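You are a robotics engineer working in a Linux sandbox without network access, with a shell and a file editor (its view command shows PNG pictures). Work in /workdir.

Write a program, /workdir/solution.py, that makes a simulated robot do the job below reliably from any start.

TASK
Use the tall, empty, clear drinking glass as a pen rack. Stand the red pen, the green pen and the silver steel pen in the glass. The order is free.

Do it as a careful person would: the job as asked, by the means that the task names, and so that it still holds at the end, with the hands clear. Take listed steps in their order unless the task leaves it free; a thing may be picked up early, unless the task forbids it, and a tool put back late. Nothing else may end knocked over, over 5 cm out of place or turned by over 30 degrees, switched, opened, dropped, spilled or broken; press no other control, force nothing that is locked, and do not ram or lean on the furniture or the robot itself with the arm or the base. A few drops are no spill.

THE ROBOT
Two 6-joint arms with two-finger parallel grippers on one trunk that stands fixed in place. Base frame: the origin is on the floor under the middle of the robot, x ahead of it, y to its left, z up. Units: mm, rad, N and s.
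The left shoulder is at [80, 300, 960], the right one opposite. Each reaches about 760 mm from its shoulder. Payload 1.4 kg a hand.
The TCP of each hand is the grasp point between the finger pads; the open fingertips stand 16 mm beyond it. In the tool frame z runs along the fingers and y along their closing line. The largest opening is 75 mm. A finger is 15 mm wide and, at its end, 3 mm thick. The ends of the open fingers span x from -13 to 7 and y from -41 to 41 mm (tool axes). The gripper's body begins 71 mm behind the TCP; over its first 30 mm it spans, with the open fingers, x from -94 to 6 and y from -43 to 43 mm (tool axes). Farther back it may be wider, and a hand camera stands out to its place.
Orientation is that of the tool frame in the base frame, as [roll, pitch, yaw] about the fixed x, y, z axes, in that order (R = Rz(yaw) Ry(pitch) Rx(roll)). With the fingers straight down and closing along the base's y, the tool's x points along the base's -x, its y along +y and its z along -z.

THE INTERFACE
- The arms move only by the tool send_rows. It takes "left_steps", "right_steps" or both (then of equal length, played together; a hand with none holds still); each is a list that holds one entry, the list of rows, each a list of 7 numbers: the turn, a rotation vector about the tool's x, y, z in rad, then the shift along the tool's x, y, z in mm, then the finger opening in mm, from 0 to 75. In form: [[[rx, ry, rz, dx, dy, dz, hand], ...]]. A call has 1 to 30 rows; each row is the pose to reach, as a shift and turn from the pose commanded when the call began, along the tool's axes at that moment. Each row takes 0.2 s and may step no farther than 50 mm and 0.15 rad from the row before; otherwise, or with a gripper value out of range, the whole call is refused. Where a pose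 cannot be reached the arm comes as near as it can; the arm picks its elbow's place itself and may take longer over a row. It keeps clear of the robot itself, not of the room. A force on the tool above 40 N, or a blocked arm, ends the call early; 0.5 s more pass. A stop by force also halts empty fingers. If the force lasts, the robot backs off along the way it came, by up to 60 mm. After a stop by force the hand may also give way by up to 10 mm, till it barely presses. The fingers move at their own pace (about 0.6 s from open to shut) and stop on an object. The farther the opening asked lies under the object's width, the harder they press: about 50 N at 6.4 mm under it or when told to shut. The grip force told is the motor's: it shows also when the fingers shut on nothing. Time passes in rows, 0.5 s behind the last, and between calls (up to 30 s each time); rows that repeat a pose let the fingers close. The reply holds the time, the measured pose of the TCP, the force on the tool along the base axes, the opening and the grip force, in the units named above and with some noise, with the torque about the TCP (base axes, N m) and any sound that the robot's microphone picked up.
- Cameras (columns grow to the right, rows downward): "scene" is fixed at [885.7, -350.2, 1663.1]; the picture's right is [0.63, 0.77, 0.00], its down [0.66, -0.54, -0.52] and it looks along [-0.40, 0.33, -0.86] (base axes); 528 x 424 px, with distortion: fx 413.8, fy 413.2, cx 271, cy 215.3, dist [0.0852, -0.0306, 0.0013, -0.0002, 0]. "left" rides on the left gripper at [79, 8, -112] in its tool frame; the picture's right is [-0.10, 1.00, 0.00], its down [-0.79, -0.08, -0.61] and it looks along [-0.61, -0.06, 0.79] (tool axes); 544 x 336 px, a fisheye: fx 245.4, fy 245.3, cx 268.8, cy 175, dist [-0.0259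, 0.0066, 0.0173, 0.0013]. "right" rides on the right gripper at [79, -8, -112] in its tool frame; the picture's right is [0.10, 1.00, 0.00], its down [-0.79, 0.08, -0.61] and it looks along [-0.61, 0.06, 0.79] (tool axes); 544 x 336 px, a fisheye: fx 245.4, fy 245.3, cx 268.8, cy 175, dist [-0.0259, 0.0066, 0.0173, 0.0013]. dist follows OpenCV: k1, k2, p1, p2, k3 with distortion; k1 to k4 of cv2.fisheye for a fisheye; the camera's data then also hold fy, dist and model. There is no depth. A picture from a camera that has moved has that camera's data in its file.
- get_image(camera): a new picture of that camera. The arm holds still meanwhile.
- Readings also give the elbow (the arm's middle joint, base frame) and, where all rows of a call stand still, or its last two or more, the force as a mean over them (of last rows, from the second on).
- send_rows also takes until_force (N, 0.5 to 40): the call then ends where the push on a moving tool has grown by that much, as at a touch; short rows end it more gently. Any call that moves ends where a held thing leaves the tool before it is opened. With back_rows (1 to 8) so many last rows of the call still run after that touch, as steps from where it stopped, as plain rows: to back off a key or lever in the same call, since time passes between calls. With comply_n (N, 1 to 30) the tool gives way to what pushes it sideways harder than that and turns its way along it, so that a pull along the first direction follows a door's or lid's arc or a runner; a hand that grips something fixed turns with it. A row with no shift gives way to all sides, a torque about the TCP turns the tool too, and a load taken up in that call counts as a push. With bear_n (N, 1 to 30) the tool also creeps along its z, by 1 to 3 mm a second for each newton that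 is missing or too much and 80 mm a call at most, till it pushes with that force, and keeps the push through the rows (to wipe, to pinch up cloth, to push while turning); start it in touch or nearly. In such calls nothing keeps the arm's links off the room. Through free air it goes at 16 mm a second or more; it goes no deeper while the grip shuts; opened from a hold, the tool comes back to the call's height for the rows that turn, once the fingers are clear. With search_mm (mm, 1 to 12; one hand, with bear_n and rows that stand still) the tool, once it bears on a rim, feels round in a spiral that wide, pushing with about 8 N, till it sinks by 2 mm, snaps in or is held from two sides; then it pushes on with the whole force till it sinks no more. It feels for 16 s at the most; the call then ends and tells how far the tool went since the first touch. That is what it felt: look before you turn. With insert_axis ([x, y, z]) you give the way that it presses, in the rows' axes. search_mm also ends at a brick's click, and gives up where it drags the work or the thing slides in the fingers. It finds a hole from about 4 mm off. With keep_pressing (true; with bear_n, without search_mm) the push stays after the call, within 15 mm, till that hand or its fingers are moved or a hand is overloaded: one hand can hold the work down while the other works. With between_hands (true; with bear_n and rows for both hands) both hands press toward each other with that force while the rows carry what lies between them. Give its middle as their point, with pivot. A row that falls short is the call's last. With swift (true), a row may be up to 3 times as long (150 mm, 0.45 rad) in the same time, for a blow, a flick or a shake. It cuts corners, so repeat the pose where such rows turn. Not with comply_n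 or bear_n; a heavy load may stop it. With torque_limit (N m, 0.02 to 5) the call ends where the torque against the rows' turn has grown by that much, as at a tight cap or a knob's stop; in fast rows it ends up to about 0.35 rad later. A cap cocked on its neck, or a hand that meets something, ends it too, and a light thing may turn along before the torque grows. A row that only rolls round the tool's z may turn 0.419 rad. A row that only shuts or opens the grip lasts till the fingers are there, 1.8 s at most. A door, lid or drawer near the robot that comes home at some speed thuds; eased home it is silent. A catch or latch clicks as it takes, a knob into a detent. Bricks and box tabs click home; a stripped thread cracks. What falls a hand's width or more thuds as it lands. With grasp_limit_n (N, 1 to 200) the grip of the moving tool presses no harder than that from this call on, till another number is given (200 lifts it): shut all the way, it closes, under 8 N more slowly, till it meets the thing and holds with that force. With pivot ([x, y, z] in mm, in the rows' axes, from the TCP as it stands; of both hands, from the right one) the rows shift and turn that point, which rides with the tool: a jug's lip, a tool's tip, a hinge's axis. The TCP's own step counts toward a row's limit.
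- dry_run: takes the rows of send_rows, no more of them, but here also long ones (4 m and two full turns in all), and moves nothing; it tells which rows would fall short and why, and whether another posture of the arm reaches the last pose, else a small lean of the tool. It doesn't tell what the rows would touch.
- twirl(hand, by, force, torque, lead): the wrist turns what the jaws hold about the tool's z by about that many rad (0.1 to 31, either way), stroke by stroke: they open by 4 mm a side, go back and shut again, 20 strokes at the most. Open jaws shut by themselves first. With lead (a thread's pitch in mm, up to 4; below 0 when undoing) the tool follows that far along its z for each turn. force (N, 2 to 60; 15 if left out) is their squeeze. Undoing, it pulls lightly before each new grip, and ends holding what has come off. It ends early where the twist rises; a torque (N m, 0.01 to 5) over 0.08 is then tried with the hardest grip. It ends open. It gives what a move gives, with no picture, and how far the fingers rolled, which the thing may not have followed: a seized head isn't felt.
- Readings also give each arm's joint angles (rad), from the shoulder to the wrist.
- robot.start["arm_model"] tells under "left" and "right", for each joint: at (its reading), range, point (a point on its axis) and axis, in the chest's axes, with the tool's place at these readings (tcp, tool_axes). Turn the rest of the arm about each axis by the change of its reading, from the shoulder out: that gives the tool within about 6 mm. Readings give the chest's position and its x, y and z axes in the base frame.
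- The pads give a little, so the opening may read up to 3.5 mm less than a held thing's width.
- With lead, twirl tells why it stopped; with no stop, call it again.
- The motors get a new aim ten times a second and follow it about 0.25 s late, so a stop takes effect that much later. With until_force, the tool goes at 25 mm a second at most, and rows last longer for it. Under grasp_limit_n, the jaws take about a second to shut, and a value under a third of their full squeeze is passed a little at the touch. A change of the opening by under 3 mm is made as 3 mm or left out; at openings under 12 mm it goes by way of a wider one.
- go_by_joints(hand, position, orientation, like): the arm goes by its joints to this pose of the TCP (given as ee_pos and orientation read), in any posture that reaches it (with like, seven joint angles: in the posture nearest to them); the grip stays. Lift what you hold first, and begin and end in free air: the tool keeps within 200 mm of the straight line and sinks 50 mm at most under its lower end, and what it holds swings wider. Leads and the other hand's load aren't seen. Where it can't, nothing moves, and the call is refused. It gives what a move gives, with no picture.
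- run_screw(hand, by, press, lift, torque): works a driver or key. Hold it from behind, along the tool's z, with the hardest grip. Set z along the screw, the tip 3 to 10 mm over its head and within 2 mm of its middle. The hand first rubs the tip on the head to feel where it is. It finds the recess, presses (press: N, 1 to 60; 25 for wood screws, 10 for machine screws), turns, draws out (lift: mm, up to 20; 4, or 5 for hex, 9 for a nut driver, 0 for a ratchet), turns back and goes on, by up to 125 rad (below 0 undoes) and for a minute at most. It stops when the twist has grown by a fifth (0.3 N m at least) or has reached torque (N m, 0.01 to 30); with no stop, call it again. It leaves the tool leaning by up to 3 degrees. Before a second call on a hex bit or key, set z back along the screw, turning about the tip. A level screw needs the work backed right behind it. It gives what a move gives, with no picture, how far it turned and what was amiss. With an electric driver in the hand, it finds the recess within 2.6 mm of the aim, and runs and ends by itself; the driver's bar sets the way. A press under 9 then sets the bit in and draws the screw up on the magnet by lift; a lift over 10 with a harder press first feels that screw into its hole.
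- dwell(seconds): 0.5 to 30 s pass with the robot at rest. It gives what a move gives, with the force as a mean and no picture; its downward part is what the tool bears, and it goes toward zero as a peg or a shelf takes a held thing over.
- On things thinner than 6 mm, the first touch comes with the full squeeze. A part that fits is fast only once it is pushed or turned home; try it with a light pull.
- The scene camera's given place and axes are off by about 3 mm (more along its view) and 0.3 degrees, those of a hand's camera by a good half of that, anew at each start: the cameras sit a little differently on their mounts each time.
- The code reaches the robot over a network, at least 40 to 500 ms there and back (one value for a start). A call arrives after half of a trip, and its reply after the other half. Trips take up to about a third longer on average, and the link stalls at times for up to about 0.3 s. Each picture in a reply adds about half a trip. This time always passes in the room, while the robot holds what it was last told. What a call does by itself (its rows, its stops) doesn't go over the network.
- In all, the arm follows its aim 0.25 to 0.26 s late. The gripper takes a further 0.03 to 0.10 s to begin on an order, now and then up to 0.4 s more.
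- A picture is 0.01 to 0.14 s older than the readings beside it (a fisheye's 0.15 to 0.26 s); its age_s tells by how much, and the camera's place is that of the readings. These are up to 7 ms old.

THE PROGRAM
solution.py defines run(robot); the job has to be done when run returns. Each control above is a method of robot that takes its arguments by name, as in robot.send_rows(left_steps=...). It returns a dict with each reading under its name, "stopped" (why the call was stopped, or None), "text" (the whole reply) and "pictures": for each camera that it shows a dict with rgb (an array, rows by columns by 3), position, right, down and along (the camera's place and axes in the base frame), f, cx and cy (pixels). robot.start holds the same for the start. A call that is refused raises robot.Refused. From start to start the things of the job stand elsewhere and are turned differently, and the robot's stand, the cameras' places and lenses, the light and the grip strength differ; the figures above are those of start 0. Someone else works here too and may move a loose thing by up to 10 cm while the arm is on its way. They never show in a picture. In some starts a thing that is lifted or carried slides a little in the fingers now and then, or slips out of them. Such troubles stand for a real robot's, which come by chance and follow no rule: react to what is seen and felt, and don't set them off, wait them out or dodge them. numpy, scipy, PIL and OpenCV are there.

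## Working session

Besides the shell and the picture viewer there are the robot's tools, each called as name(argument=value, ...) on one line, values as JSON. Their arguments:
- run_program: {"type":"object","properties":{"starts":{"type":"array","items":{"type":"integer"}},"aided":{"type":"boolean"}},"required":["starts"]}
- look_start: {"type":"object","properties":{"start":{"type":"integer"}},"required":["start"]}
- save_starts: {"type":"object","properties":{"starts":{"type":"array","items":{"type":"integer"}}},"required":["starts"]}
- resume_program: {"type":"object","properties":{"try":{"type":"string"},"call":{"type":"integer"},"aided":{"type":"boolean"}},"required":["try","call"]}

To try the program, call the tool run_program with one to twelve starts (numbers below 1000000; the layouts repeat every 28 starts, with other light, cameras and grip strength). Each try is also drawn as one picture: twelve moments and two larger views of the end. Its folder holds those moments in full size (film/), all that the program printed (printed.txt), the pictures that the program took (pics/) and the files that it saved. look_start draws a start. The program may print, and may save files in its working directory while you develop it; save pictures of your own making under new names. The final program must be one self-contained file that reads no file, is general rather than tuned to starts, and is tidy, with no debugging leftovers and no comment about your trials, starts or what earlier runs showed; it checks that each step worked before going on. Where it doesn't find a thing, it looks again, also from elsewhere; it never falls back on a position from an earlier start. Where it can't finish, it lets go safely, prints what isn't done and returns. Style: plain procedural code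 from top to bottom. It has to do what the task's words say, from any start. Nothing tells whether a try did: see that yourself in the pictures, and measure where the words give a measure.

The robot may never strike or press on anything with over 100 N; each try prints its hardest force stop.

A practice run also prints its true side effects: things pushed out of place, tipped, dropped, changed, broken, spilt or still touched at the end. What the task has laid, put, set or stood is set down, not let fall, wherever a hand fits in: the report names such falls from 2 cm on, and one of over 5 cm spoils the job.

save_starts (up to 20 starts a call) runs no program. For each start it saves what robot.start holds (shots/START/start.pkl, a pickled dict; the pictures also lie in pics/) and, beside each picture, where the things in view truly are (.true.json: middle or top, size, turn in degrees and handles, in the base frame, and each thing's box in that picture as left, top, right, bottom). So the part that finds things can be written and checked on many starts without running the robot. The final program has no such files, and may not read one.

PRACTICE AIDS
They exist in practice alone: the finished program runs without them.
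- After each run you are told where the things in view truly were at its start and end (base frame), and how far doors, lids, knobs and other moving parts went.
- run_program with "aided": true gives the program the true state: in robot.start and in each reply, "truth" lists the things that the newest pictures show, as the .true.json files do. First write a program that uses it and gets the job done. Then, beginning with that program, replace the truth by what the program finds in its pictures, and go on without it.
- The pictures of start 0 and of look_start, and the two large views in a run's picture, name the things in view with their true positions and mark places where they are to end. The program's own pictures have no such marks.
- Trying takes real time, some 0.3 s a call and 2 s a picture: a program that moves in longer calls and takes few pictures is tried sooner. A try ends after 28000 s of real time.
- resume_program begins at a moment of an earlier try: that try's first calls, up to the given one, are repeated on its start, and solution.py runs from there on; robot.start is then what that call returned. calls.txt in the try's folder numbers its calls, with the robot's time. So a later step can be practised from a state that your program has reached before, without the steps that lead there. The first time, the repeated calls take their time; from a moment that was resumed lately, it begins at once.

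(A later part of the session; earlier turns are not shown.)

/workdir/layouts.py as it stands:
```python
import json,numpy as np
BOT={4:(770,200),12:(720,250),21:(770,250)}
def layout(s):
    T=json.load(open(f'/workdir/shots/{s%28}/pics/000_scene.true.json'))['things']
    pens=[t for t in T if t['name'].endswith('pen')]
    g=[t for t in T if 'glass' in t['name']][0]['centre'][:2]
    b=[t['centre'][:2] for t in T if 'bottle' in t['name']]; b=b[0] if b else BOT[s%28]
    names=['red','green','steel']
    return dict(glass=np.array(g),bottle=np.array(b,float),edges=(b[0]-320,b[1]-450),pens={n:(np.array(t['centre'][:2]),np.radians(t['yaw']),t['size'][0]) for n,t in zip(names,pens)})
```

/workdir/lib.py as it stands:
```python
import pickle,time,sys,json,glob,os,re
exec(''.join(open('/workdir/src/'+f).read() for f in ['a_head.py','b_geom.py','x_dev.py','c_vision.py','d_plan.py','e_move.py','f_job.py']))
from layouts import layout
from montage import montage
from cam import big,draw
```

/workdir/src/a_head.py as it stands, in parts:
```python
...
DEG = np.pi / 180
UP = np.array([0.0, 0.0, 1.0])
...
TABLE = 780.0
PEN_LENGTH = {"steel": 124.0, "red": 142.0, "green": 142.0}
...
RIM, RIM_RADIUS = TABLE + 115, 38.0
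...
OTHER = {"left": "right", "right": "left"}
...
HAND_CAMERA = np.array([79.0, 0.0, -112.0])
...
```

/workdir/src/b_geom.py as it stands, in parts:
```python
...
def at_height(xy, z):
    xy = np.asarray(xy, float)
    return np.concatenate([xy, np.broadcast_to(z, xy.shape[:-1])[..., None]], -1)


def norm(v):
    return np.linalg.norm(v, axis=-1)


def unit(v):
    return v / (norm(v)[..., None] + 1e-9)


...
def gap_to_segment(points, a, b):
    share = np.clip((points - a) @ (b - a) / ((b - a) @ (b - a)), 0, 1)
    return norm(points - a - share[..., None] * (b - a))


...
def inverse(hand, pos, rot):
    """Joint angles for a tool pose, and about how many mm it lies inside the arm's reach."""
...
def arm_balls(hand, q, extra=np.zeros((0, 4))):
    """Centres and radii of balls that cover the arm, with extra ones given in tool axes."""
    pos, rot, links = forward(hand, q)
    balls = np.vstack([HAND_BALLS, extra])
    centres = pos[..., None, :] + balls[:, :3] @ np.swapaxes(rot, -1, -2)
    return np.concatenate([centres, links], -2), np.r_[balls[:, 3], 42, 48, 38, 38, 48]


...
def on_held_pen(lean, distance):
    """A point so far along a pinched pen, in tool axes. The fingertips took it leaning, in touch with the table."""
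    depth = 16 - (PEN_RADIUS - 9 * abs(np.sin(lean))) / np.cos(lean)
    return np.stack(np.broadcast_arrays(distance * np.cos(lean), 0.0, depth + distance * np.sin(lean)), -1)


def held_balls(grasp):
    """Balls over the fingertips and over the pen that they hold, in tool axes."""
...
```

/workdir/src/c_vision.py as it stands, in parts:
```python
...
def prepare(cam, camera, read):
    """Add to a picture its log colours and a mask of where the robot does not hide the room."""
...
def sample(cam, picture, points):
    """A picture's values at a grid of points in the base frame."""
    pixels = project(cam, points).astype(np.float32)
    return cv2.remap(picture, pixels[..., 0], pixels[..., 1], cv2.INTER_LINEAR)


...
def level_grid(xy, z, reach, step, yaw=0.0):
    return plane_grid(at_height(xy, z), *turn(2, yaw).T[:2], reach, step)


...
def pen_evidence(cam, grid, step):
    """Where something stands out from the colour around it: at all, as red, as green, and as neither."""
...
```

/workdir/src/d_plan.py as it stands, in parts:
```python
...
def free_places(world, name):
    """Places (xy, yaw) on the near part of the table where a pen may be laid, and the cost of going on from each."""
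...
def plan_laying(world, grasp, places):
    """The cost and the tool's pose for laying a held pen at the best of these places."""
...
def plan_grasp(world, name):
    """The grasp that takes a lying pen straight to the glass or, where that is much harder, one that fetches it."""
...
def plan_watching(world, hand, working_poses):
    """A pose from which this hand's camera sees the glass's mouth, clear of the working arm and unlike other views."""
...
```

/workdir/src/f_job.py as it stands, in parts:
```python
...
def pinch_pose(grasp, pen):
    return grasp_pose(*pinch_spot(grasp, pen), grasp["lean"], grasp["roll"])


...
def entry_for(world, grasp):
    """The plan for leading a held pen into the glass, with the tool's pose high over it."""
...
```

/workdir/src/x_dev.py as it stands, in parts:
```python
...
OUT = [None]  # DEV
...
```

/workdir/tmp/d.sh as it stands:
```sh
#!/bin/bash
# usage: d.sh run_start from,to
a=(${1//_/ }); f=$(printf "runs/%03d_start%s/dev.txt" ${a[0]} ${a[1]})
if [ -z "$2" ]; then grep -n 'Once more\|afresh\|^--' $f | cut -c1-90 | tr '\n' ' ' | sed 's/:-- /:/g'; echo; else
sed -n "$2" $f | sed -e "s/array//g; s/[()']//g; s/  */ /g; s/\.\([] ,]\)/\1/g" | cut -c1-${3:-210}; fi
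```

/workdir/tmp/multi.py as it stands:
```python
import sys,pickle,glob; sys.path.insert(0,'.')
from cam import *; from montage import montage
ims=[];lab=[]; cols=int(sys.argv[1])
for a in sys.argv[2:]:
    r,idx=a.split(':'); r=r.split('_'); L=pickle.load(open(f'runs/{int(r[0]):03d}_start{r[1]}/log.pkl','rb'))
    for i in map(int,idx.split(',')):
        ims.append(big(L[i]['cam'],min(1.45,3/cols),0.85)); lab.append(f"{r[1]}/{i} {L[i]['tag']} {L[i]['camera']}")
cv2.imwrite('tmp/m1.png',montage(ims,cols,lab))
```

View /workdir/tmp/m1.png

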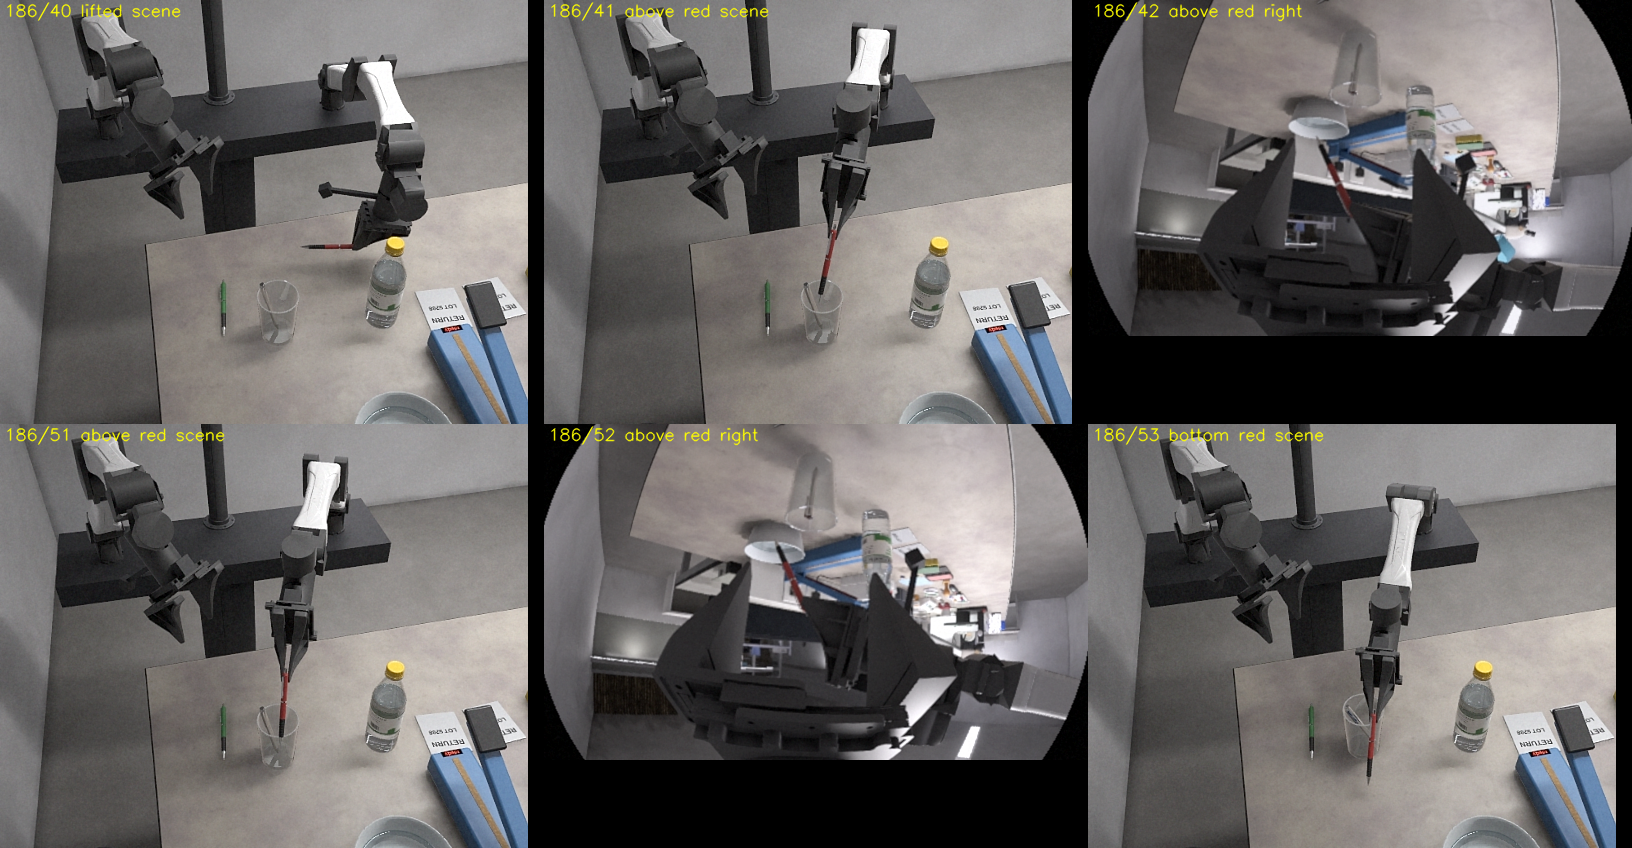

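```bash
cd /workdir; export OMP_NUM_THREADS=1; cat > tmp/lostest.py <<'E'
import sys; sys.path.insert(0,'.')
from lib import *
from multiprocessing import Pool
CAMS=np.array([pickle.load(open(f,'rb'))['pictures']['scene']['position'] for f in glob.glob('shots/*/start.pkl')])
def los(cam,pt,balls): 
    c,r=balls; return (gap_to_segment(c,np.array(cam),pt)-r).min()
def one(s):
    L=layout(s); res=[]
    sc=np.array(pickle.load(open(f'shots/{s}/start.pkl','rb'))['pictures']['scene']['position'])
    w=dict(glass=L['glass'],bottle=L['bottle'],corner=np.array(L['edges'])+[8,3],standing={},viewpoints=[sc],fetches=dict.fromkeys(PEN_LENGTH,0),failures=[],lying={n:dict(xy=v[0],yaw=v[1]) for n,v in L['pens'].items()})
    for n in PEN_LENGTH:
        for k in range(3):
            g=plan_grasp(w,n); pose=pinch_pose(g,w['lying'][n])
            if g['fetch']:
                c,(pos,rot)=plan_laying(w,g,free_places(w,n)); m=pos+rot@on_held_pen(g['lean'],g['ahead']-PEN_LENGTH[n]/2); d=rot@(on_held_pen(g['lean'],1)-on_held_pen(g['lean'],0))
                w['lying'][n]=dict(xy=m[:2],yaw=np.arctan2(d[1],d[0])); w['fetches'][n]+=1
            else:
                e=entry_for(w,g); h=g['hand']; pt=at_height(w['glass'],RIM+70)
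                a=los(sc,pt,arm_balls(h,inverse(h,*e['pose'])[0],held_balls(None)))
                try:
                    wp=plan_watching(w,OTHER[h],[pose,e['pose']]); b=min(los(sc,p,arm_balls(OTHER[h],inverse(OTHER[h],*wp)[0],held_balls(None))) for p in (pt,pt-45*UP,pt-100*UP))
                    cp=wp[0]+wp[1]@HAND_CAMERA; ang=np.arccos(unit(cp-pt)@unit(sc-pt))/DEG; dist=norm(cp-pt)
                except Setback: b=ang=dist=-999
                res.append((s,n,round(a),round(b),round(ang),round(dist),sc.round()))
                w['standing'][n]=e['way']; del w['lying'][n]; break
    return res
print(np.percentile(CAMS,[0,5,25,50,75,95,100],axis=0))
with Pool(2) as p: R=sum(p.map(one,range(int(sys.argv[1]))),[])
for k in (2,3,4):
    print(k,[r[:6] for r in sorted(R,key=lambda r:r[k])[:8]])
E
time python tmp/lostest.py 120; tmp/d.sh 17_168 '3,11p;55,80p'
```

```text
[[ 186.7  -623.9  1402.4 ]
 [ 267.51 -530.76 1436.12]
 [ 797.82 -448.15 1522.42]
 [ 920.   -272.8  1587.9 ]
 [ 989.17  223.53 1651.4 ]
 [1164.37  598.38 1701.53]
 [1368.1   897.   1923.6 ]]
2 [(84, 'green', -32, 233, 47, 540), (84, 'steel', -31, 233, 47, 540), (84, 'red', -6, 233, 47, 540), (104, 'steel', -6, 200, 78, 361), (48, 'steel', -5, 201, 79, 361), (48, 'red', -1, 165, 73, 331), (104, 'red', -1, 164, 72, 331), (53, 'steel', 0, 150, 92, 301)]
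3 [(53, 'green', 48, -24, 32, 331), (31, 'green', 46, -2, 36, 301), (40, 'green', 36, 0, 31, 361), (31, 'red', 36, 9, 35, 331), (97, 'red', 62, 45, 43, 301), (35, 'steel', 28, 55, 48, 331), (35, 'red', 44, 55, 48, 331), (72, 'red', 49, 63, 52, 301)]
4 [(40, 'green', 36, 0, 31, 361), (53, 'green', 48, -24, 32, 331), (90, 'green', 43, 103, 33, 480), (90, 'red', 62, 65, 34, 391), (31, 'red', 36, 9, 35, 331), (31, 'green', 46, -2, 36, 301), (97, 'steel', 35, 65, 36, 450), (53, 'red', 35, 97, 37, 450)]
-- survey
 pic 0 scene pen, [527, 192, 785], -155, 0 drink, [778, -168, 838], -108, 0 pen, [643, -191, 785], 86, 0 steel, [537, 32, 785], 17, 0
 bottle [774 150] 0.72 [ 464 -294]
 glass [ 783.5 -166.5] 0.72
 red {xy: [536.5, 191.5], yaw: 0.42, score: 0.4}
 green {xy: [ 646 , -192.5], yaw: 1.47, score: 0.55}
 steel {xy: [546.5, 27.5], yaw: 3.46, score: 0.78}
 {name: steel, hand: right, flip: 0.0, skew: 0.0, lean: -0.52, roll: 0.0, ahead: 62.0, fetch: True, cost: 27.97}
-- hover steel
 r t 65.2 1 [-0 0 -6] [0.1 0 5.8] at [520.8, -193.0, 794.5] F [-2.9, 1.0, 7.9] open 11.4 50.0 
 r t 66.6 2 [ 0 -0 -0] [6.2 1.7 0.4] at [527.0, -191.3, 794.9] F [-3.9, -0.3, 6.9] open 26.2 0.1 
 r t 67.9 2 [ 0 0 20] [ -6.4 -3.1 -19.1] at [520.6, -194.4, 795.8] F [-5.7, -2.1, 0.3] open 26.2 0.1 
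 r t 69.5 4 [ 4.1 9.8 43.2] [-3.5 -4.7 -8.7] at [521.2, -189.3, 830.3] F [-6.6, -4.7, -1.2] open 26.2 0.0 
 r t 72.1 2 [3.3 4.5 8.5] [0.7 0.5 3.9] at [525.4, -184.1, 842.9] F [-3.2, -1.6, -0.2] open 26.2 0.0 
 r t 80.1 26 [-215.4 -216 117.1] [ 2 2.2 -0.9] at [312.0, -397.8, 959.1] F [2.3, 0.0, 0.4] open 26.2 0.0 
-- survey
 pic 3 scene pen, [527, 192, 785], -155, 0 drink, [778, -168, 838], -108, 0 pen, [643, -191, 785], 86, 0 steel, [527, -206, 785], -71, 0
 bottle [774 150] 0.73 [ 464 -294]
 glass [ 783.5 -166.5] 0.72
 red {xy: [536.5, 191.5], yaw: 0.42, score: 0.4}
 green {xy: [ 646 , -191.5], yaw: 1.47, score: 0.55}
 steel {xy: [ 536, -204], yaw: 1.88, score: 0.84}
 {name: steel, hand: right, flip: 3.14, skew: 0.0, lean: 0.26, roll: 0.0, ahead: 103.0, fetch: False, cost: 24.97}
-- watch
Starting afresh: the left hand has no place to watch from
-- survey
 pic 4 scene pen, [527, 192, 785], -155, 0 drink, [778, -168, 838], -108, 0 pen, [643, -191, 785], 86, 0 steel, [527, -206, 785], -71, 0
 bottle [774 150] 0.72 [ 464 -294]
 glass [ 783.5 -166.5] 0.72
 red {xy: [536.5, 191.5], yaw: 0.42, score: 0.4}
 green {xy: [ 646 , -192.5], yaw: 1.47, score: 0.55}
 steel {xy: [ 536, -205], yaw: 5.03, score: 0.83}
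 {name: steel, hand: right, flip: 0.0, skew: 0.0, lean: 0.26, roll: 0.0, ahead: 103.0, fetch: False, cost: 24.97}
-- watch
Starting afresh: the left hand has no place to watch from
real	1m53.188s
user	3m39.442s
sys	0m1.131s
```

```bash
cd /workdir; export OMP_NUM_THREADS=1; tmp/d.sh 17_165 '121,144p;162,170p;358,366p' | sed 's/ drink.*//' | grep -v " t [0-9]"; python tmp/multi.py 3 17_165:$(grep -A4 'hover red' runs/017_start165/dev.txt | grep -o 'pic [0-9]*' | cut -c5- | head -6 | paste -sd,)
```

```text
-- survey
 pic 17 scene pen, [579, 195, 785], -65, 0
 bottle [712 202] 0.5 [ 400 -242]
 glass [617 64.5] 0.8
 red {xy: [556, 234], yaw: 2.01, score: 0.71}
 green {xy: [ 643 , -118.5], yaw: 2.57, score: 0.65}
 steel {xy: [658.5, 29.5], yaw: 4.64, score: 0.28}
 {name: red, hand: left, flip: 3.14, skew: 0.0, lean: 0.26, roll: 0.0, ahead: 116.0, fetch: False, cost: 5.62}
-- watch
 pic 18 right pen, [579, 195, 785], -65, 0
 pic 19 scene pen, [579, 195, 785], -65, 0
 glass 0.8 [0 0] 0.8
 aimed [ 9 12 26] 4.0 0.45 0.29
-- hover red
 pic 20 left pen, [579, 195, 785], -65, 0
 edge 22.5 0.65 0.0
 edge nan 0.0 81.0
 hover {xy: [561 , 239.5], yaw: 2.02, score: 0.58} [5 5.5] 1.0
 close {xy: [555.13, 253.98], yaw: 1.99, score: 0.5} [-5.87 14.48] -2.0 -15.6
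Starting afresh: the red pen is not seen between the fingers
-- hover red
 pic 24 left pen, [579, 195, 785], -65, 0
 edge 24.0 0.76 -0.5
 edge nan 0.0 81.0
 hover {xy: [567.5, 229 ], yaw: 2.02, score: 0.71} [11.5 -5 ] 1.0
 close {xy: [555.77, 254.88], yaw: 2.02, score: 0.49} [-11.73 25.88] 0.0 -28.4
Starting afresh: the red pen is not seen between the fingers
-- hover red
 pic 48 left pen, [579, 195, 785], -65, 0
 edge 22.5 0.84 0.0
 edge nan 0.0 81.0
 hover {xy: [567 , 229.5], yaw: 2.02, score: 0.7} [11 -4.5] 1.0
 close {xy: [553.52, 258.96], yaw: 2.01, score: 0.45} [-13.48 29.46] -1.0 -32.4
Starting afresh: the red pen is not seen between the fingers
```

View /workdir/tmp/m1.png

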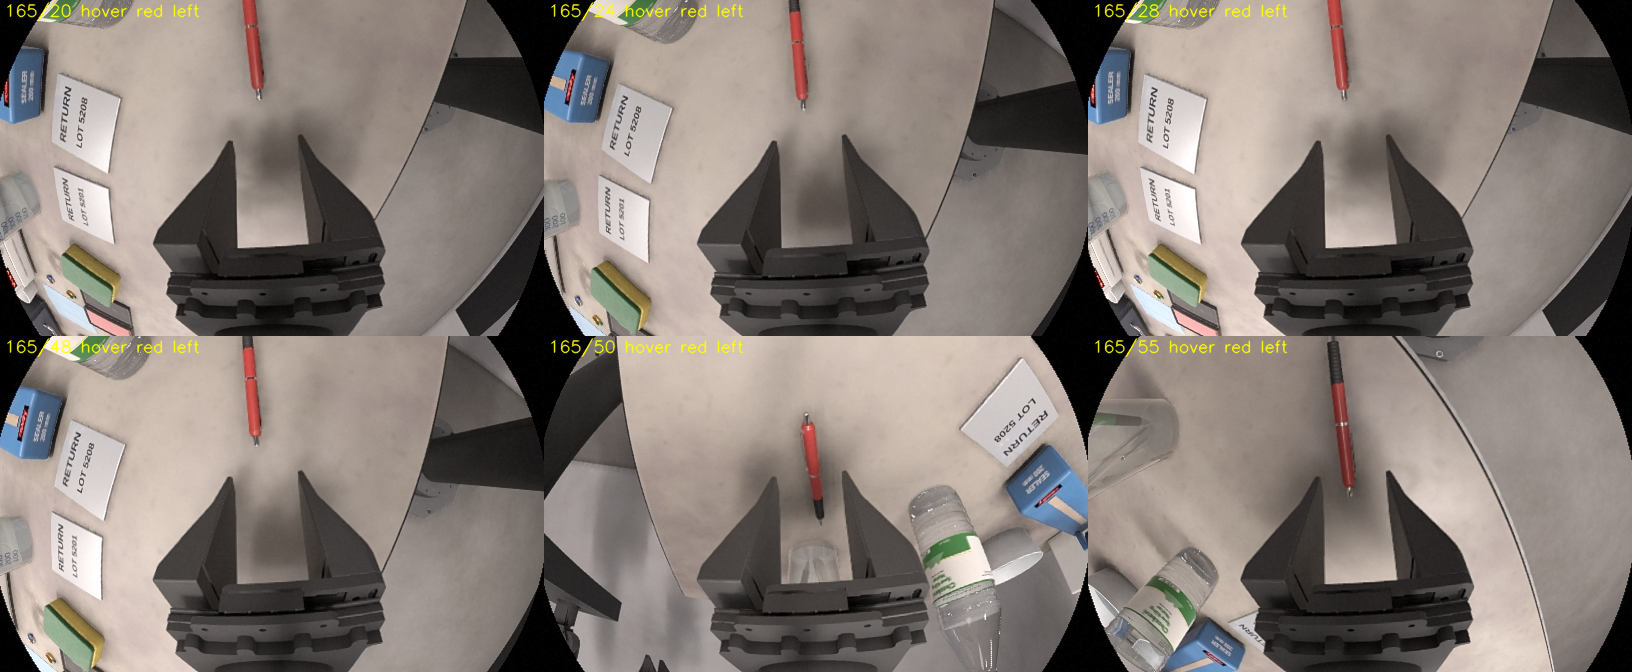

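```bash
cd /workdir; export OMP_NUM_THREADS=1; python - <<'E'
from lib import *
OUT[0]=sys.stdout
ims=[]
for run,i,xy in (('017_start165',17,[579,195.]),('017_start168',0,[527,192.])):
    L=pickle.load(open(f'runs/{run}/log.pkl','rb'))
    e=L[i]; cam=prepare(e['cam'],'scene',e['read'])
    grid=level_grid(np.array(xy),TABLE+5,(130,130),1.0)
    ev=pen_evidence(cam,grid,1.0)
    a=sample(cam,cam['rgb'],grid)[...,::-1]
    b=np.clip(np.dstack([ev['any'],ev['any'],ev['red']])*200+100,0,255).astype(np.uint8)
    ims.append(np.hstack([cv2.resize(cam['rgb'][...,::-1],(325,261)),a,b]))
cv2.imwrite('tmp/m1.png',cv2.resize(np.vstack(ims),None,fx=1.7,fy=1.7))
E
```

```text
(no output)
```

View /workdir/tmp/m1.png

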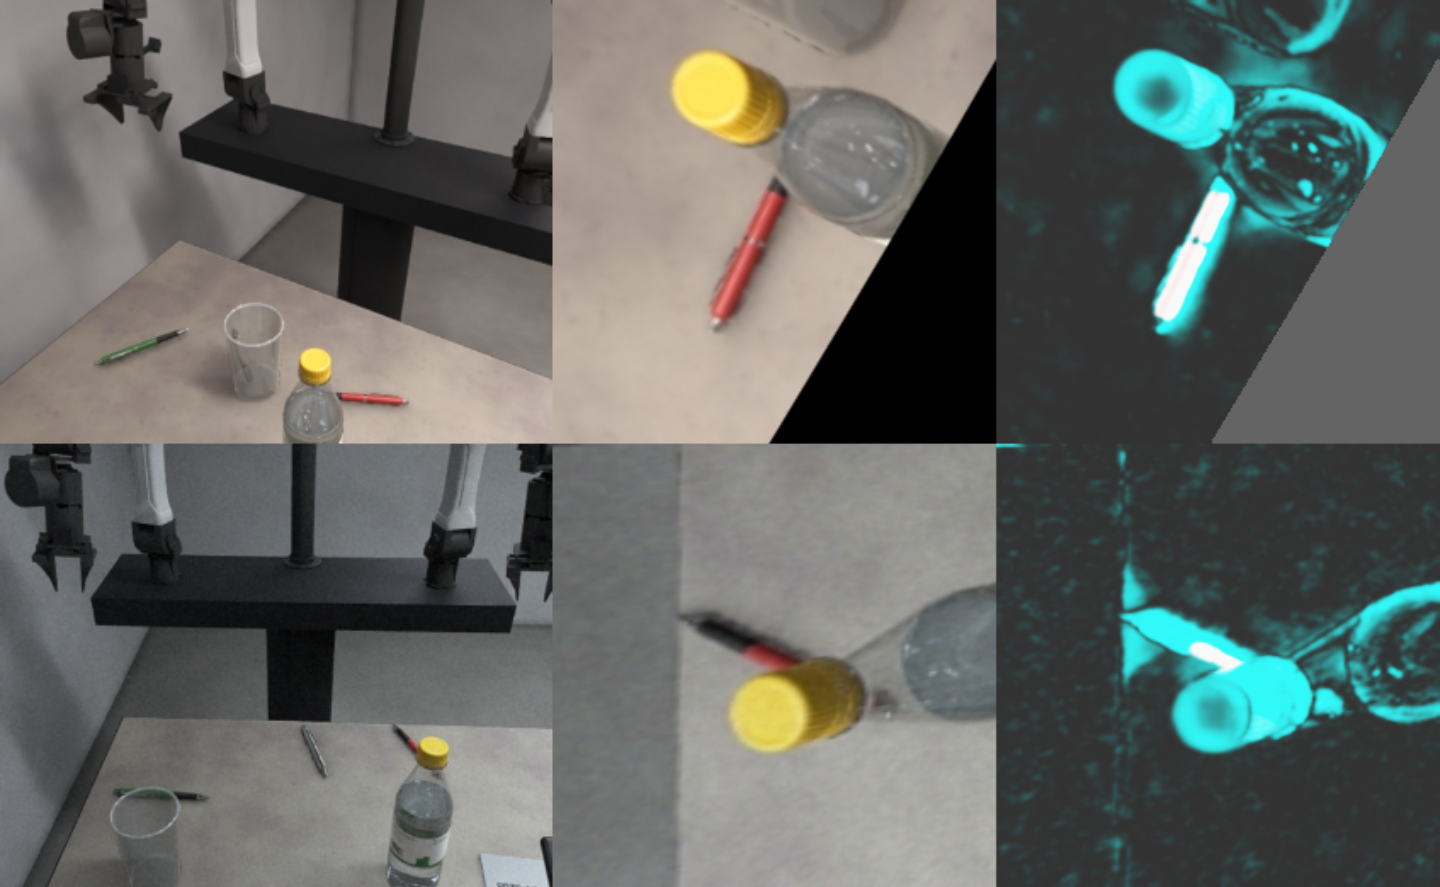

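```bash
cd /workdir; tmp/d.sh 17_176 '221,223p;231,262p;267,298p;302,335p' | sed 's/ pen, .*drink/ drink/; s/ pen, [^]]*\], [-0-9]*, [0-9]*//' | grep -v "glass 0\|right pen\|pic.*left" | cut -c1-130;  tmp/d.sh 17_176 '598,626p;645,671p' | sed 's/scene pen, [^]]*\], [-0-9]*, [0-9]*//; s/steel.*//' | grep -v "glass 0\|pic.*left" | cut -c1-130
```

```text
-- shut steel
 r t 233.1 2 [0 0 0] [-4 -0.2 -0.7] at [496.7, -197.3, 796.2] F [-3.8, -2.0, 9.1] open 26.1 0.7 
 r t 234.4 2 [-0 0 0] [-3 -0.3 -0.3] at [493.7, -197.6, 795.9] F [-4.7, -1.6, 8.8] open 16.4 1.3 
-- above steel
 [-0.64 -0.77] 11.74 20.78
 r t 247.6 30 [210.5 133.9 229.6] [-3.4 -2.4 13.9] at [706.7, -67.8, 1085.2] F [-15.2, -5.3, -4.3] open 8.6 57.0 
 r t 248.9 3 [ 21.7 7.5 -17 ] [-3.2 -1.3 14.7] at [728.6, -59.2, 1069.0] F [-10.5, -4.0, -2.8] open 8.6 56.8 
 r t 251.1 2 [ 3.2 1.3 -14.9] [ 0 -0.1 -2.9] at [731.8, -58.0, 1051.4] F [-10.2, -4.4, -2.4] open 8.6 57.1 
 pic 18 scene drink, [754, -45, 838], -111, 0 steel, [741, -52, 1034], -158, 83
 held [0.9 0.7] [-4.5 -1.5 21 ] [ 0.24 -1.47 -0.11]
 centre [-1.84 1.43 47.84] 1.9
 r t 253.8 5 [ 1.8 -1.4 -47.8] [1 1.2 9.8] at [734.6, -58.2, 1013.4] F [-0.2, 0.2, 2.7] open 8.6 57.0 
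 pic 20 scene drink, [754, -45, 838], -111, 0 steel, [744, -50, 996], -158, 82
 held [0.91 0.68] [1.5 0 1.5] [ 2.17 -0.25 0.19]
 centre [ 3.74 1.78 11.57] 3.49
-- bottom steel
 r t 257.2 2 [ -2.6 -1.2 -20 ] [ 0.2 0.6 -1.2] at [732.2, -58.8, 992.1] F [2.2, 1.1, 2.1] open 8.6 57.0 
 r t 258.3 2 [ 0 -0 -20] [ 0 -0.3 -0.4] at [732.2, -59.1, 971.7] F [-3.3, -1.5, 2.8] open 8.6 57.2 
 r t 259.3 2 [ 0 -0 -20] [ 0.6 0.9 -0.7] at [732.8, -58.2, 951.0] F [0.0, 0.2, 0.9] open 8.6 57.3 
 r t 260.4 2 [ -0 0 -20] [ 0.4 -0.1 0.8] at [733.2, -58.3, 931.8] F [2.0, 1.3, 2.8] open 8.6 56.8 
 r t 261.4 2 [ 0 0 -20] [ 0 0.9 -0.1] at [733.2, -57.4, 911.7] F [1.4, 0.6, 4.2] open 8.6 57.4 
 r t 262.3 1 [ 0 -0 -6] [-0.1 -0.8 -0.3] at [733.1, -58.2, 905.4] F [0.8, -0.3, 2.5] open 8.6 57.2 
 r t 263.2 1 [ 0 0 -6] [-0.5 -0 -0.2] at [732.6, -58.2, 899.2] F [0.0, 0.5, 1.2] open 8.6 56.7 
 r t 264.1 1 [ 0 0 -6] [0.5 0.2 1.6] at [733.1, -58.0, 894.8] F [3.3, 2.2, 1.9] open 8.6 57.3 
 r t 264.9 1 [ 0 0 -6] [1.3 0.2 5.1] at [734.4, -57.8, 893.9] F [-1.3, -0.4, 3.1] open 8.6 56.5 
 r t 265.8 1 [-2.7 -0.1 -6 ] [ 2 -0.1 6.3] at [733.7, -58.0, 894.2] F [3.2, 1.1, 2.2] open 8.6 56.9 
 r t 266.9 2 [ 0 0 12] [ -0.1 0.6 -11.8] at [733.6, -57.4, 894.4] F [0.7, 0.8, -0.6] open 8.6 56.9 
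 height 24.34 11.74
Once more: the steel pen is held up in the glass
 r t 268.0 2 [-0 -0 20] [ -2.6 -1.3 -18.8] at [731.0, -58.7, 895.6] F [-0.2, 0.5, -2.7] open 8.6 56.8 
 r t 271.6 15 [ 2.6 1.3 157.8] [ 0.9 -0.1 -8.9] at [734.5, -57.5, 1044.5] F [-4.7, -1.4, -3.0] open 8.6 56.4 
-- above steel
 [-0.64 -0.77] 11.74 20.78
 r t 275.2 2 [-2.2 -0.4 1.7] [ 0 -0.2 6.4] at [731.8, -58.1, 1060.7] F [6.1, 1.7, 0.5] open 8.6 56.4 
 r t 276.2 1 [-0 0.2 -6.4] [-0.3 0.7 -0.4] at [731.5, -57.2, 1053.9] F [7.6, 2.5, 0.1] open 8.6 56.9 
 pic 23 scene drink, [754, -45, 838], -111, 0 steel, [741, -52, 1035], -157, 83
 held [0.91 0.72] [-3 -4.5 21 ] [ 1.52 -3.01 -0.16]
 centre [ 0.28 0.15 50.64] 3.4
 r t 278.9 5 [ -0.3 -0.1 -50.6] [-0.5 -0.4 16.8] at [730.7, -57.7, 1020.1] F [2.6, 0.6, 1.2] open 8.6 57.2 
 r t 281.0 1 [ 0.5 0.4 -8.4] [-0.6 -0.2 4.7] at [730.6, -57.5, 1016.3] F [2.3, 0.8, 2.5] open 8.6 56.8 
 r t 281.9 1 [ 0.6 0.2 -6.5] [-0.2 -0.5 -0.7] at [731.0, -57.8, 1009.1] F [-7.6, -2.8, 0.3] open 8.6 57.5 
 pic 25 scene drink, [754, -45, 838], -111, 0 steel, [741, -52, 993], -157, 81
 held [0.88 0.66] [1.5 0 3 ] [1.92 0.06 0.26]
 centre [3.48 0.3 9.43] 5.67
-- bottom steel
 r t 284.0 2 [ -2.4 -0.2 -20 ] [ 0.4 -0.1 0.1] at [729.0, -58.1, 989.2] F [-4.9, -1.8, 1.2] open 8.6 57.1 
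 r t 285.1 2 [ 0 -0 -20] [ 0.8 0.5 -0.7] at [729.8, -57.6, 968.5] F [-1.3, -0.7, 2.5] open 8.6 56.7 
 r t 286.1 2 [ 0 -0 -20] [-0.3 0.5 0.7] at [729.5, -57.1, 949.2] F [5.1, 1.6, 1.4] open 8.6 57.1 
 r t 287.2 2 [ 0 0 -20] [ 0.1 0.1 -0.4] at [729.6, -57.0, 928.8] F [-6.4, -2.7, 1.9] open 8.6 57.0 
 r t 288.2 2 [ 0 0 -19.3] [-0.1 -0.7 -0.6] at [729.5, -57.7, 908.9] F [-2.7, -1.4, 1.7] open 8.6 56.9 
 r t 289.2 1 [ 0.8 1.9 -6 ] [-0.8 -2.1 -4.9] at [729.5, -57.9, 898.0] F [-5.9, -1.9, -1.2] open 8.6 56.8 
 r t 290.1 1 [ 1.6 2.5 -6 ] [0.2 0.5 2.3] at [731.3, -54.9, 894.3] F [-7.9, -3.9, 1.9] open 8.6 56.7 
 r t 291.0 1 [-0 -0 -6] [1.4 0.6 5.7] at [732.7, -54.3, 894.0] F [-4.9, -2.6, 1.7] open 8.6 57.0 
 r t 291.8 1 [ 0 -0 -6] [1.2 0.7 6 ] at [733.9, -53.6, 894.0] F [-6.3, -2.7, 2.4] open 8.6 57.6 
 r t 292.9 2 [ 0 0 12] [ -0.1 -0.2 -11.5] at [733.8, -53.8, 894.5] F [-1.0, -1.3, -0.6] open 8.6 57.1 
 height 26.22 11.74
Once more: the steel pen is held up in the glass
 r t 293.9 2 [-0 -0 20] [ -2.3 -0.5 -19.1] at [731.5, -54.3, 895.4] F [-1.2, -0.4, -2.2] open 8.6 56.8 
 r t 297.6 15 [ 2.3 0.5 157.7] [-0.6 -0.8 -3.9] at [733.2, -54.6, 1049.2] F [-0.7, 0.0, -2.5] open 8.6 57.6 
-- above steel
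 [-0.64 -0.77] 11.74 20.78
 r t 300.1 1 [-1.4 -3.4 4.9] [ 0 3 -0] at [731.8, -54.9, 1054.3] F [-5.0, -1.7, -2.9] open 8.6 57.3 
 pic 28 scene drink, [754, -45, 838], -111, 0 steel, [741, -50, 1036], -156, 83
 held [0.87 0.78] [-3 -1.5 21 ] [ 2.59 -1.9 0.02]
 centre [-0.13 5.2 50.87] 3.09
 r t 303.1 6 [ 0.1 -5.2 -50.9] [-1 0.8 16.2] at [730.9, -59.3, 1019.6] F [11.8, 4.6, 1.4] open 8.6 57.3 
 r t 305.2 1 [ 1 -0.7 -7.5] [-0.2 0.1 6 ] at [731.7, -60.0, 1016.9] F [4.7, 1.8, 1.3] open 8.6 57.1 
 r t 306.1 1 [ 0.2 -0.1 -6.7] [ 0.4 -0.2 7 ] at [732.3, -60.3, 1017.2] F [0.5, 1.4, 1.3] open 8.6 57.2 
 pic 30 scene drink, [754, -45, 838], -111, 0 steel, [742, -52, 1001], -157, 81
 held [0.92 0.6 ] [0 0 1.5] [ 0.43 -1.77 -0.06]
 centre [ 3.38 0.81 16.1 ] 5.73
-- bottom steel
 r t 308.3 2 [ -2.4 -0.6 -20 ] [-0 -0.6 -0.6] at [729.9, -61.5, 996.6] F [-3.0, -0.9, 1.1] open 8.6 57.0 
 r t 309.4 2 [ 0 0 -20] [ 0.4 0.1 -0.8] at [730.3, -61.4, 975.8] F [0.0, 0.6, 2.9] open 8.6 57.0 
 r t 310.4 2 [ 0 -0 -20] [-0.2 -0.1 -0.5] at [730.1, -61.5, 955.3] F [0.2, 0.2, 2.9] open 8.6 56.7 
 r t 311.5 2 [ 0.3 1.4 -20 ] [ 0.3 -0.1 -0.3] at [730.7, -60.2, 935.0] F [-3.7, -0.8, 1.7] open 8.6 57.0 
 r t 312.6 2 [ 0 -0 -20] [ 0.6 -0.1 -0.8] at [731.3, -60.3, 914.2] F [-4.4, -1.9, 2.3] open 8.6 57.3 
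 r t 313.4 1 [-0 0 -6] [0.4 0.1 0.8] at [731.7, -60.2, 909.0] F [-1.0, -0.3, 2.3] open 8.6 57.4 
 r t 314.3 1 [ 0 0 -6] [ 0.2 -0.3 -0.4] at [731.9, -60.5, 902.6] F [-0.2, -0.4, 1.4] open 8.6 56.9 
 r t 315.2 1 [-0 1.8 -6 ] [-0.1 -1.3 0.1] at [731.8, -60.0, 896.7] F [3.8, 2.0, 1.0] open 8.6 57.3 
 r t 316.1 1 [ 0.2 1.6 -6 ] [-0.1 0.8 3.3] at [731.9, -57.6, 894.0] F [-8.5, -2.9, 3.8] open 8.6 57.3 
 r t 317.0 1 [ 0 -0 -6] [1 0.6 5.7] at [732.9, -57.0, 893.7] F [-11.3, -4.0, 3.9] open 8.6 56.7 
 r t 318.0 1 [-1.9 -0.9 -6 ] [2.3 0.5 6.5] at [733.3, -57.4, 894.2] F [2.9, 1.0, 3.3] open 8.6 56.7 
 r t 319.0 2 [ 0 -0 12] [ 0.2 -0.1 -11.6] at [733.5, -57.5, 894.6] F [2.6, 1.4, -0.6] open 8.6 57.0 
 height 25.39 11.74
 pic 32 scene drink, [754, -45, 838], -111, 0 steel, [745, -52, 879], -158, 79
-- release steel
 r t 320.7 2 [ 0 0 -0] [-0 0.2 0 ] at [733.5, -57.3, 894.6] F [-0.1, -0.2, -0.2] open 20.7 0.0 
-- above green
 [-0.51 0.86] 2.94 38.51
 r t 600.7 30 [164.1 95.4 222.1] [0.4 0.3 1.8] at [654.6, -68.9, 1063.9] F [-0.9, -0.3, -1.2] open 8.2 56.7 
 r t 603.7 12 [80.6 31.9 1.7] [-2.9 0.5 18 ] at [731.9, -36.9, 1081.8] F [-9.8, -3.3, -2.2] open 8.2 56.7 
 r t 606.1 2 [ 2.9 -0.5 -18.1] [0.2 0.9 1.2] at [735.0, -36.5, 1065.0] F [-17.1, -4.4, -4.4] open 8.2 57.2 
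 pic 60  drink, [754, -45, 838], -111, 0 pen, [744, -34, 1033], 135, 83 
 held [0.82 0.8 ] [ 0 3 10.5] [ 5.29 -2.1 0.56]
 centre [ 2.78 -0.84 41.76] 5.83
 r t 608.6 4 [ 6.9 -3.3 -40.5] [-0.7 1 2.7] at [741.2, -38.8, 1027.2] F [1.5, 1.6, 0.4] open 8.2 56.8 
 pic 62  drink, [754, -45, 838], -111, 0 pen, [747, -34, 993], 117, 84 
 held [0.84 0.79] [ 1.5 -1.5 0 ] [ 2.44 -2.54 0.47]
 centre [ 1.77 -1.46 2.81] 4.32
-- bottom green
 r t 611.1 3 [ -1.2 1 -20 ] [ 0.4 -0.6 1.7] at [740.4, -38.4, 1008.9] F [0.4, 0.0, 1.8] open 8.2 57.0 
 r t 612.2 2 [ -0 -0 -20] [-0.1 0.4 2 ] at [740.3, -38.0, 990.9] F [2.0, 1.0, 2.1] open 8.2 57.2 
 r t 613.2 2 [ -0 0 -20] [-0.4 -0.1 -1.1] at [739.9, -38.1, 969.8] F [-2.2, -0.9, 1.3] open 8.2 56.9 
 r t 614.3 2 [ 1.5 -2 -20 ] [ 0.2 1.8 -0.8] at [741.6, -38.3, 949.0] F [-1.6, 0.4, 1.7] open 8.2 57.0 
 r t 615.4 2 [ 0.8 -2.8 -20 ] [ 0.7 -1.5 0.6] at [743.1, -42.6, 929.6] F [-4.9, -2.0, 2.3] open 8.2 56.5 
 r t 616.2 1 [ 0 -0 -6] [-0.4 0.2 -0.6] at [742.7, -42.4, 923.0] F [0.7, 0.6, 1.7] open 8.2 56.9 
 r t 617.1 1 [ 0 0 -6] [1.5 0.5 5.8] at [744.2, -41.9, 922.8] F [-8.8, -2.5, 3.3] open 8.2 57.3 
 r t 618.0 1 [-1.8 -1.2 -6 ] [1.7 1.1 6.8] at [744.1, -42.0, 923.6] F [2.1, 0.8, 3.1] open 8.2 56.8 
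 r t 619.0 2 [ 0 0 12] [ 0 0.2 -11.6] at [744.1, -41.8, 924.0] F [-0.4, 0.5, 0.4] open 8.2 57.1 
 height 30.89 2.94
Once more: the green pen is held up in the glass
 r t 620.1 2 [-0 0 20] [ -1.4 -1.2 -20.5] at [742.7, -43.0, 923.5] F [0.2, 0.3, -2.7] open 8.2 56.8 
 held [0.84 0.8 ] [0 3 1.5] [ 2.35 -2.41 0.51]
 centre [ 6.62 3.71 10.59] 5.98
 r t 639.4 4 [ 3.8 -6.9 -9.8] [-0.8 1.7 -3.6] at [743.7, -45.1, 1022.4] F [-10.9, -2.0, -2.0] open 8.2 56.9 
 pic 69  drink, [754, -45, 838], -111, 0 pen, [748, -38, 988], 119, 88 
 held [0.91 0.99] [-3 3 0] [ 1.74 -0.69 0.17]
 centre [-4.18 4.73 -3.44] 1.63
-- bottom green
 r t 642.8 2 [ 2.9 -3.3 -20 ] [ 0.1 -0.5 5.2] at [746.8, -49.0, 1007.8] F [0.8, 0.3, 1.4] open 8.2 56.6 
 r t 643.9 2 [ 0 0 -20] [ 0.6 -0.1 -1.7] at [747.4, -49.1, 986.1] F [1.5, 0.3, 2.0] open 8.2 57.0 
 r t 645.1 2 [ 0 0 -20] [-0.2 -0.4 0.5] at [747.2, -49.5, 966.6] F [-7.7, -2.2, 1.5] open 8.2 57.1 
 r t 646.2 2 [ 1 -1.1 -20 ] [ 0.5 0.6 -1.4] at [748.7, -50.0, 945.2] F [-4.5, -0.3, 1.4] open 8.2 57.1 
 r t 647.3 2 [ 0 -0 -18.2] [ 0.6 -0.8 2.2] at [749.3, -50.8, 929.2] F [-6.3, -0.9, 2.8] open 8.2 57.0 
 r t 648.2 1 [ 0 -0 -6] [ 0.1 0.5 -0.8] at [749.4, -50.3, 922.4] F [1.7, 0.7, 1.6] open 8.2 57.0 
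 r t 649.1 1 [ 0 0 -6] [-0.4 -0.3 0.4] at [749.0, -50.6, 916.8] F [1.9, 0.1, 2.0] open 8.2 56.8 
 r t 649.9 1 [ 0 -0 -6] [ 0 0.1 -1 ] at [749.0, -50.5, 909.8] F [-9.4, -2.6, 3.0] open 8.2 57.1 
 r t 650.8 1 [-0 -0 -6] [1.1 0.1 5.3] at [750.1, -50.4, 909.1] F [-0.1, 1.2, 2.1] open 8.2 57.0 
 r t 651.7 1 [-1.5 -1.5 -6 ] [1.6 1.2 6.6] at [750.2, -50.7, 909.7] F [6.7, 1.3, 1.0] open 8.2 56.8 
 r t 652.7 2 [ 0 0 12] [ 0.2 -0.4 -11.5] at [750.4, -51.1, 910.2] F [7.4, 2.8, -1.2] open 8.2 56.9 
 height 15.35 2.94
 pic 71  drink, [754, -45, 838], -111, 0 pen, [756, -44, 876], 156, 89 
-- release green
 r t 654.5 2 [-0 -0 0] [-0.6 -0.5 -2.2] at [749.8, -51.6, 908.0] F [0.3, 0.6, -1.1] open 21.1 0.2 
```

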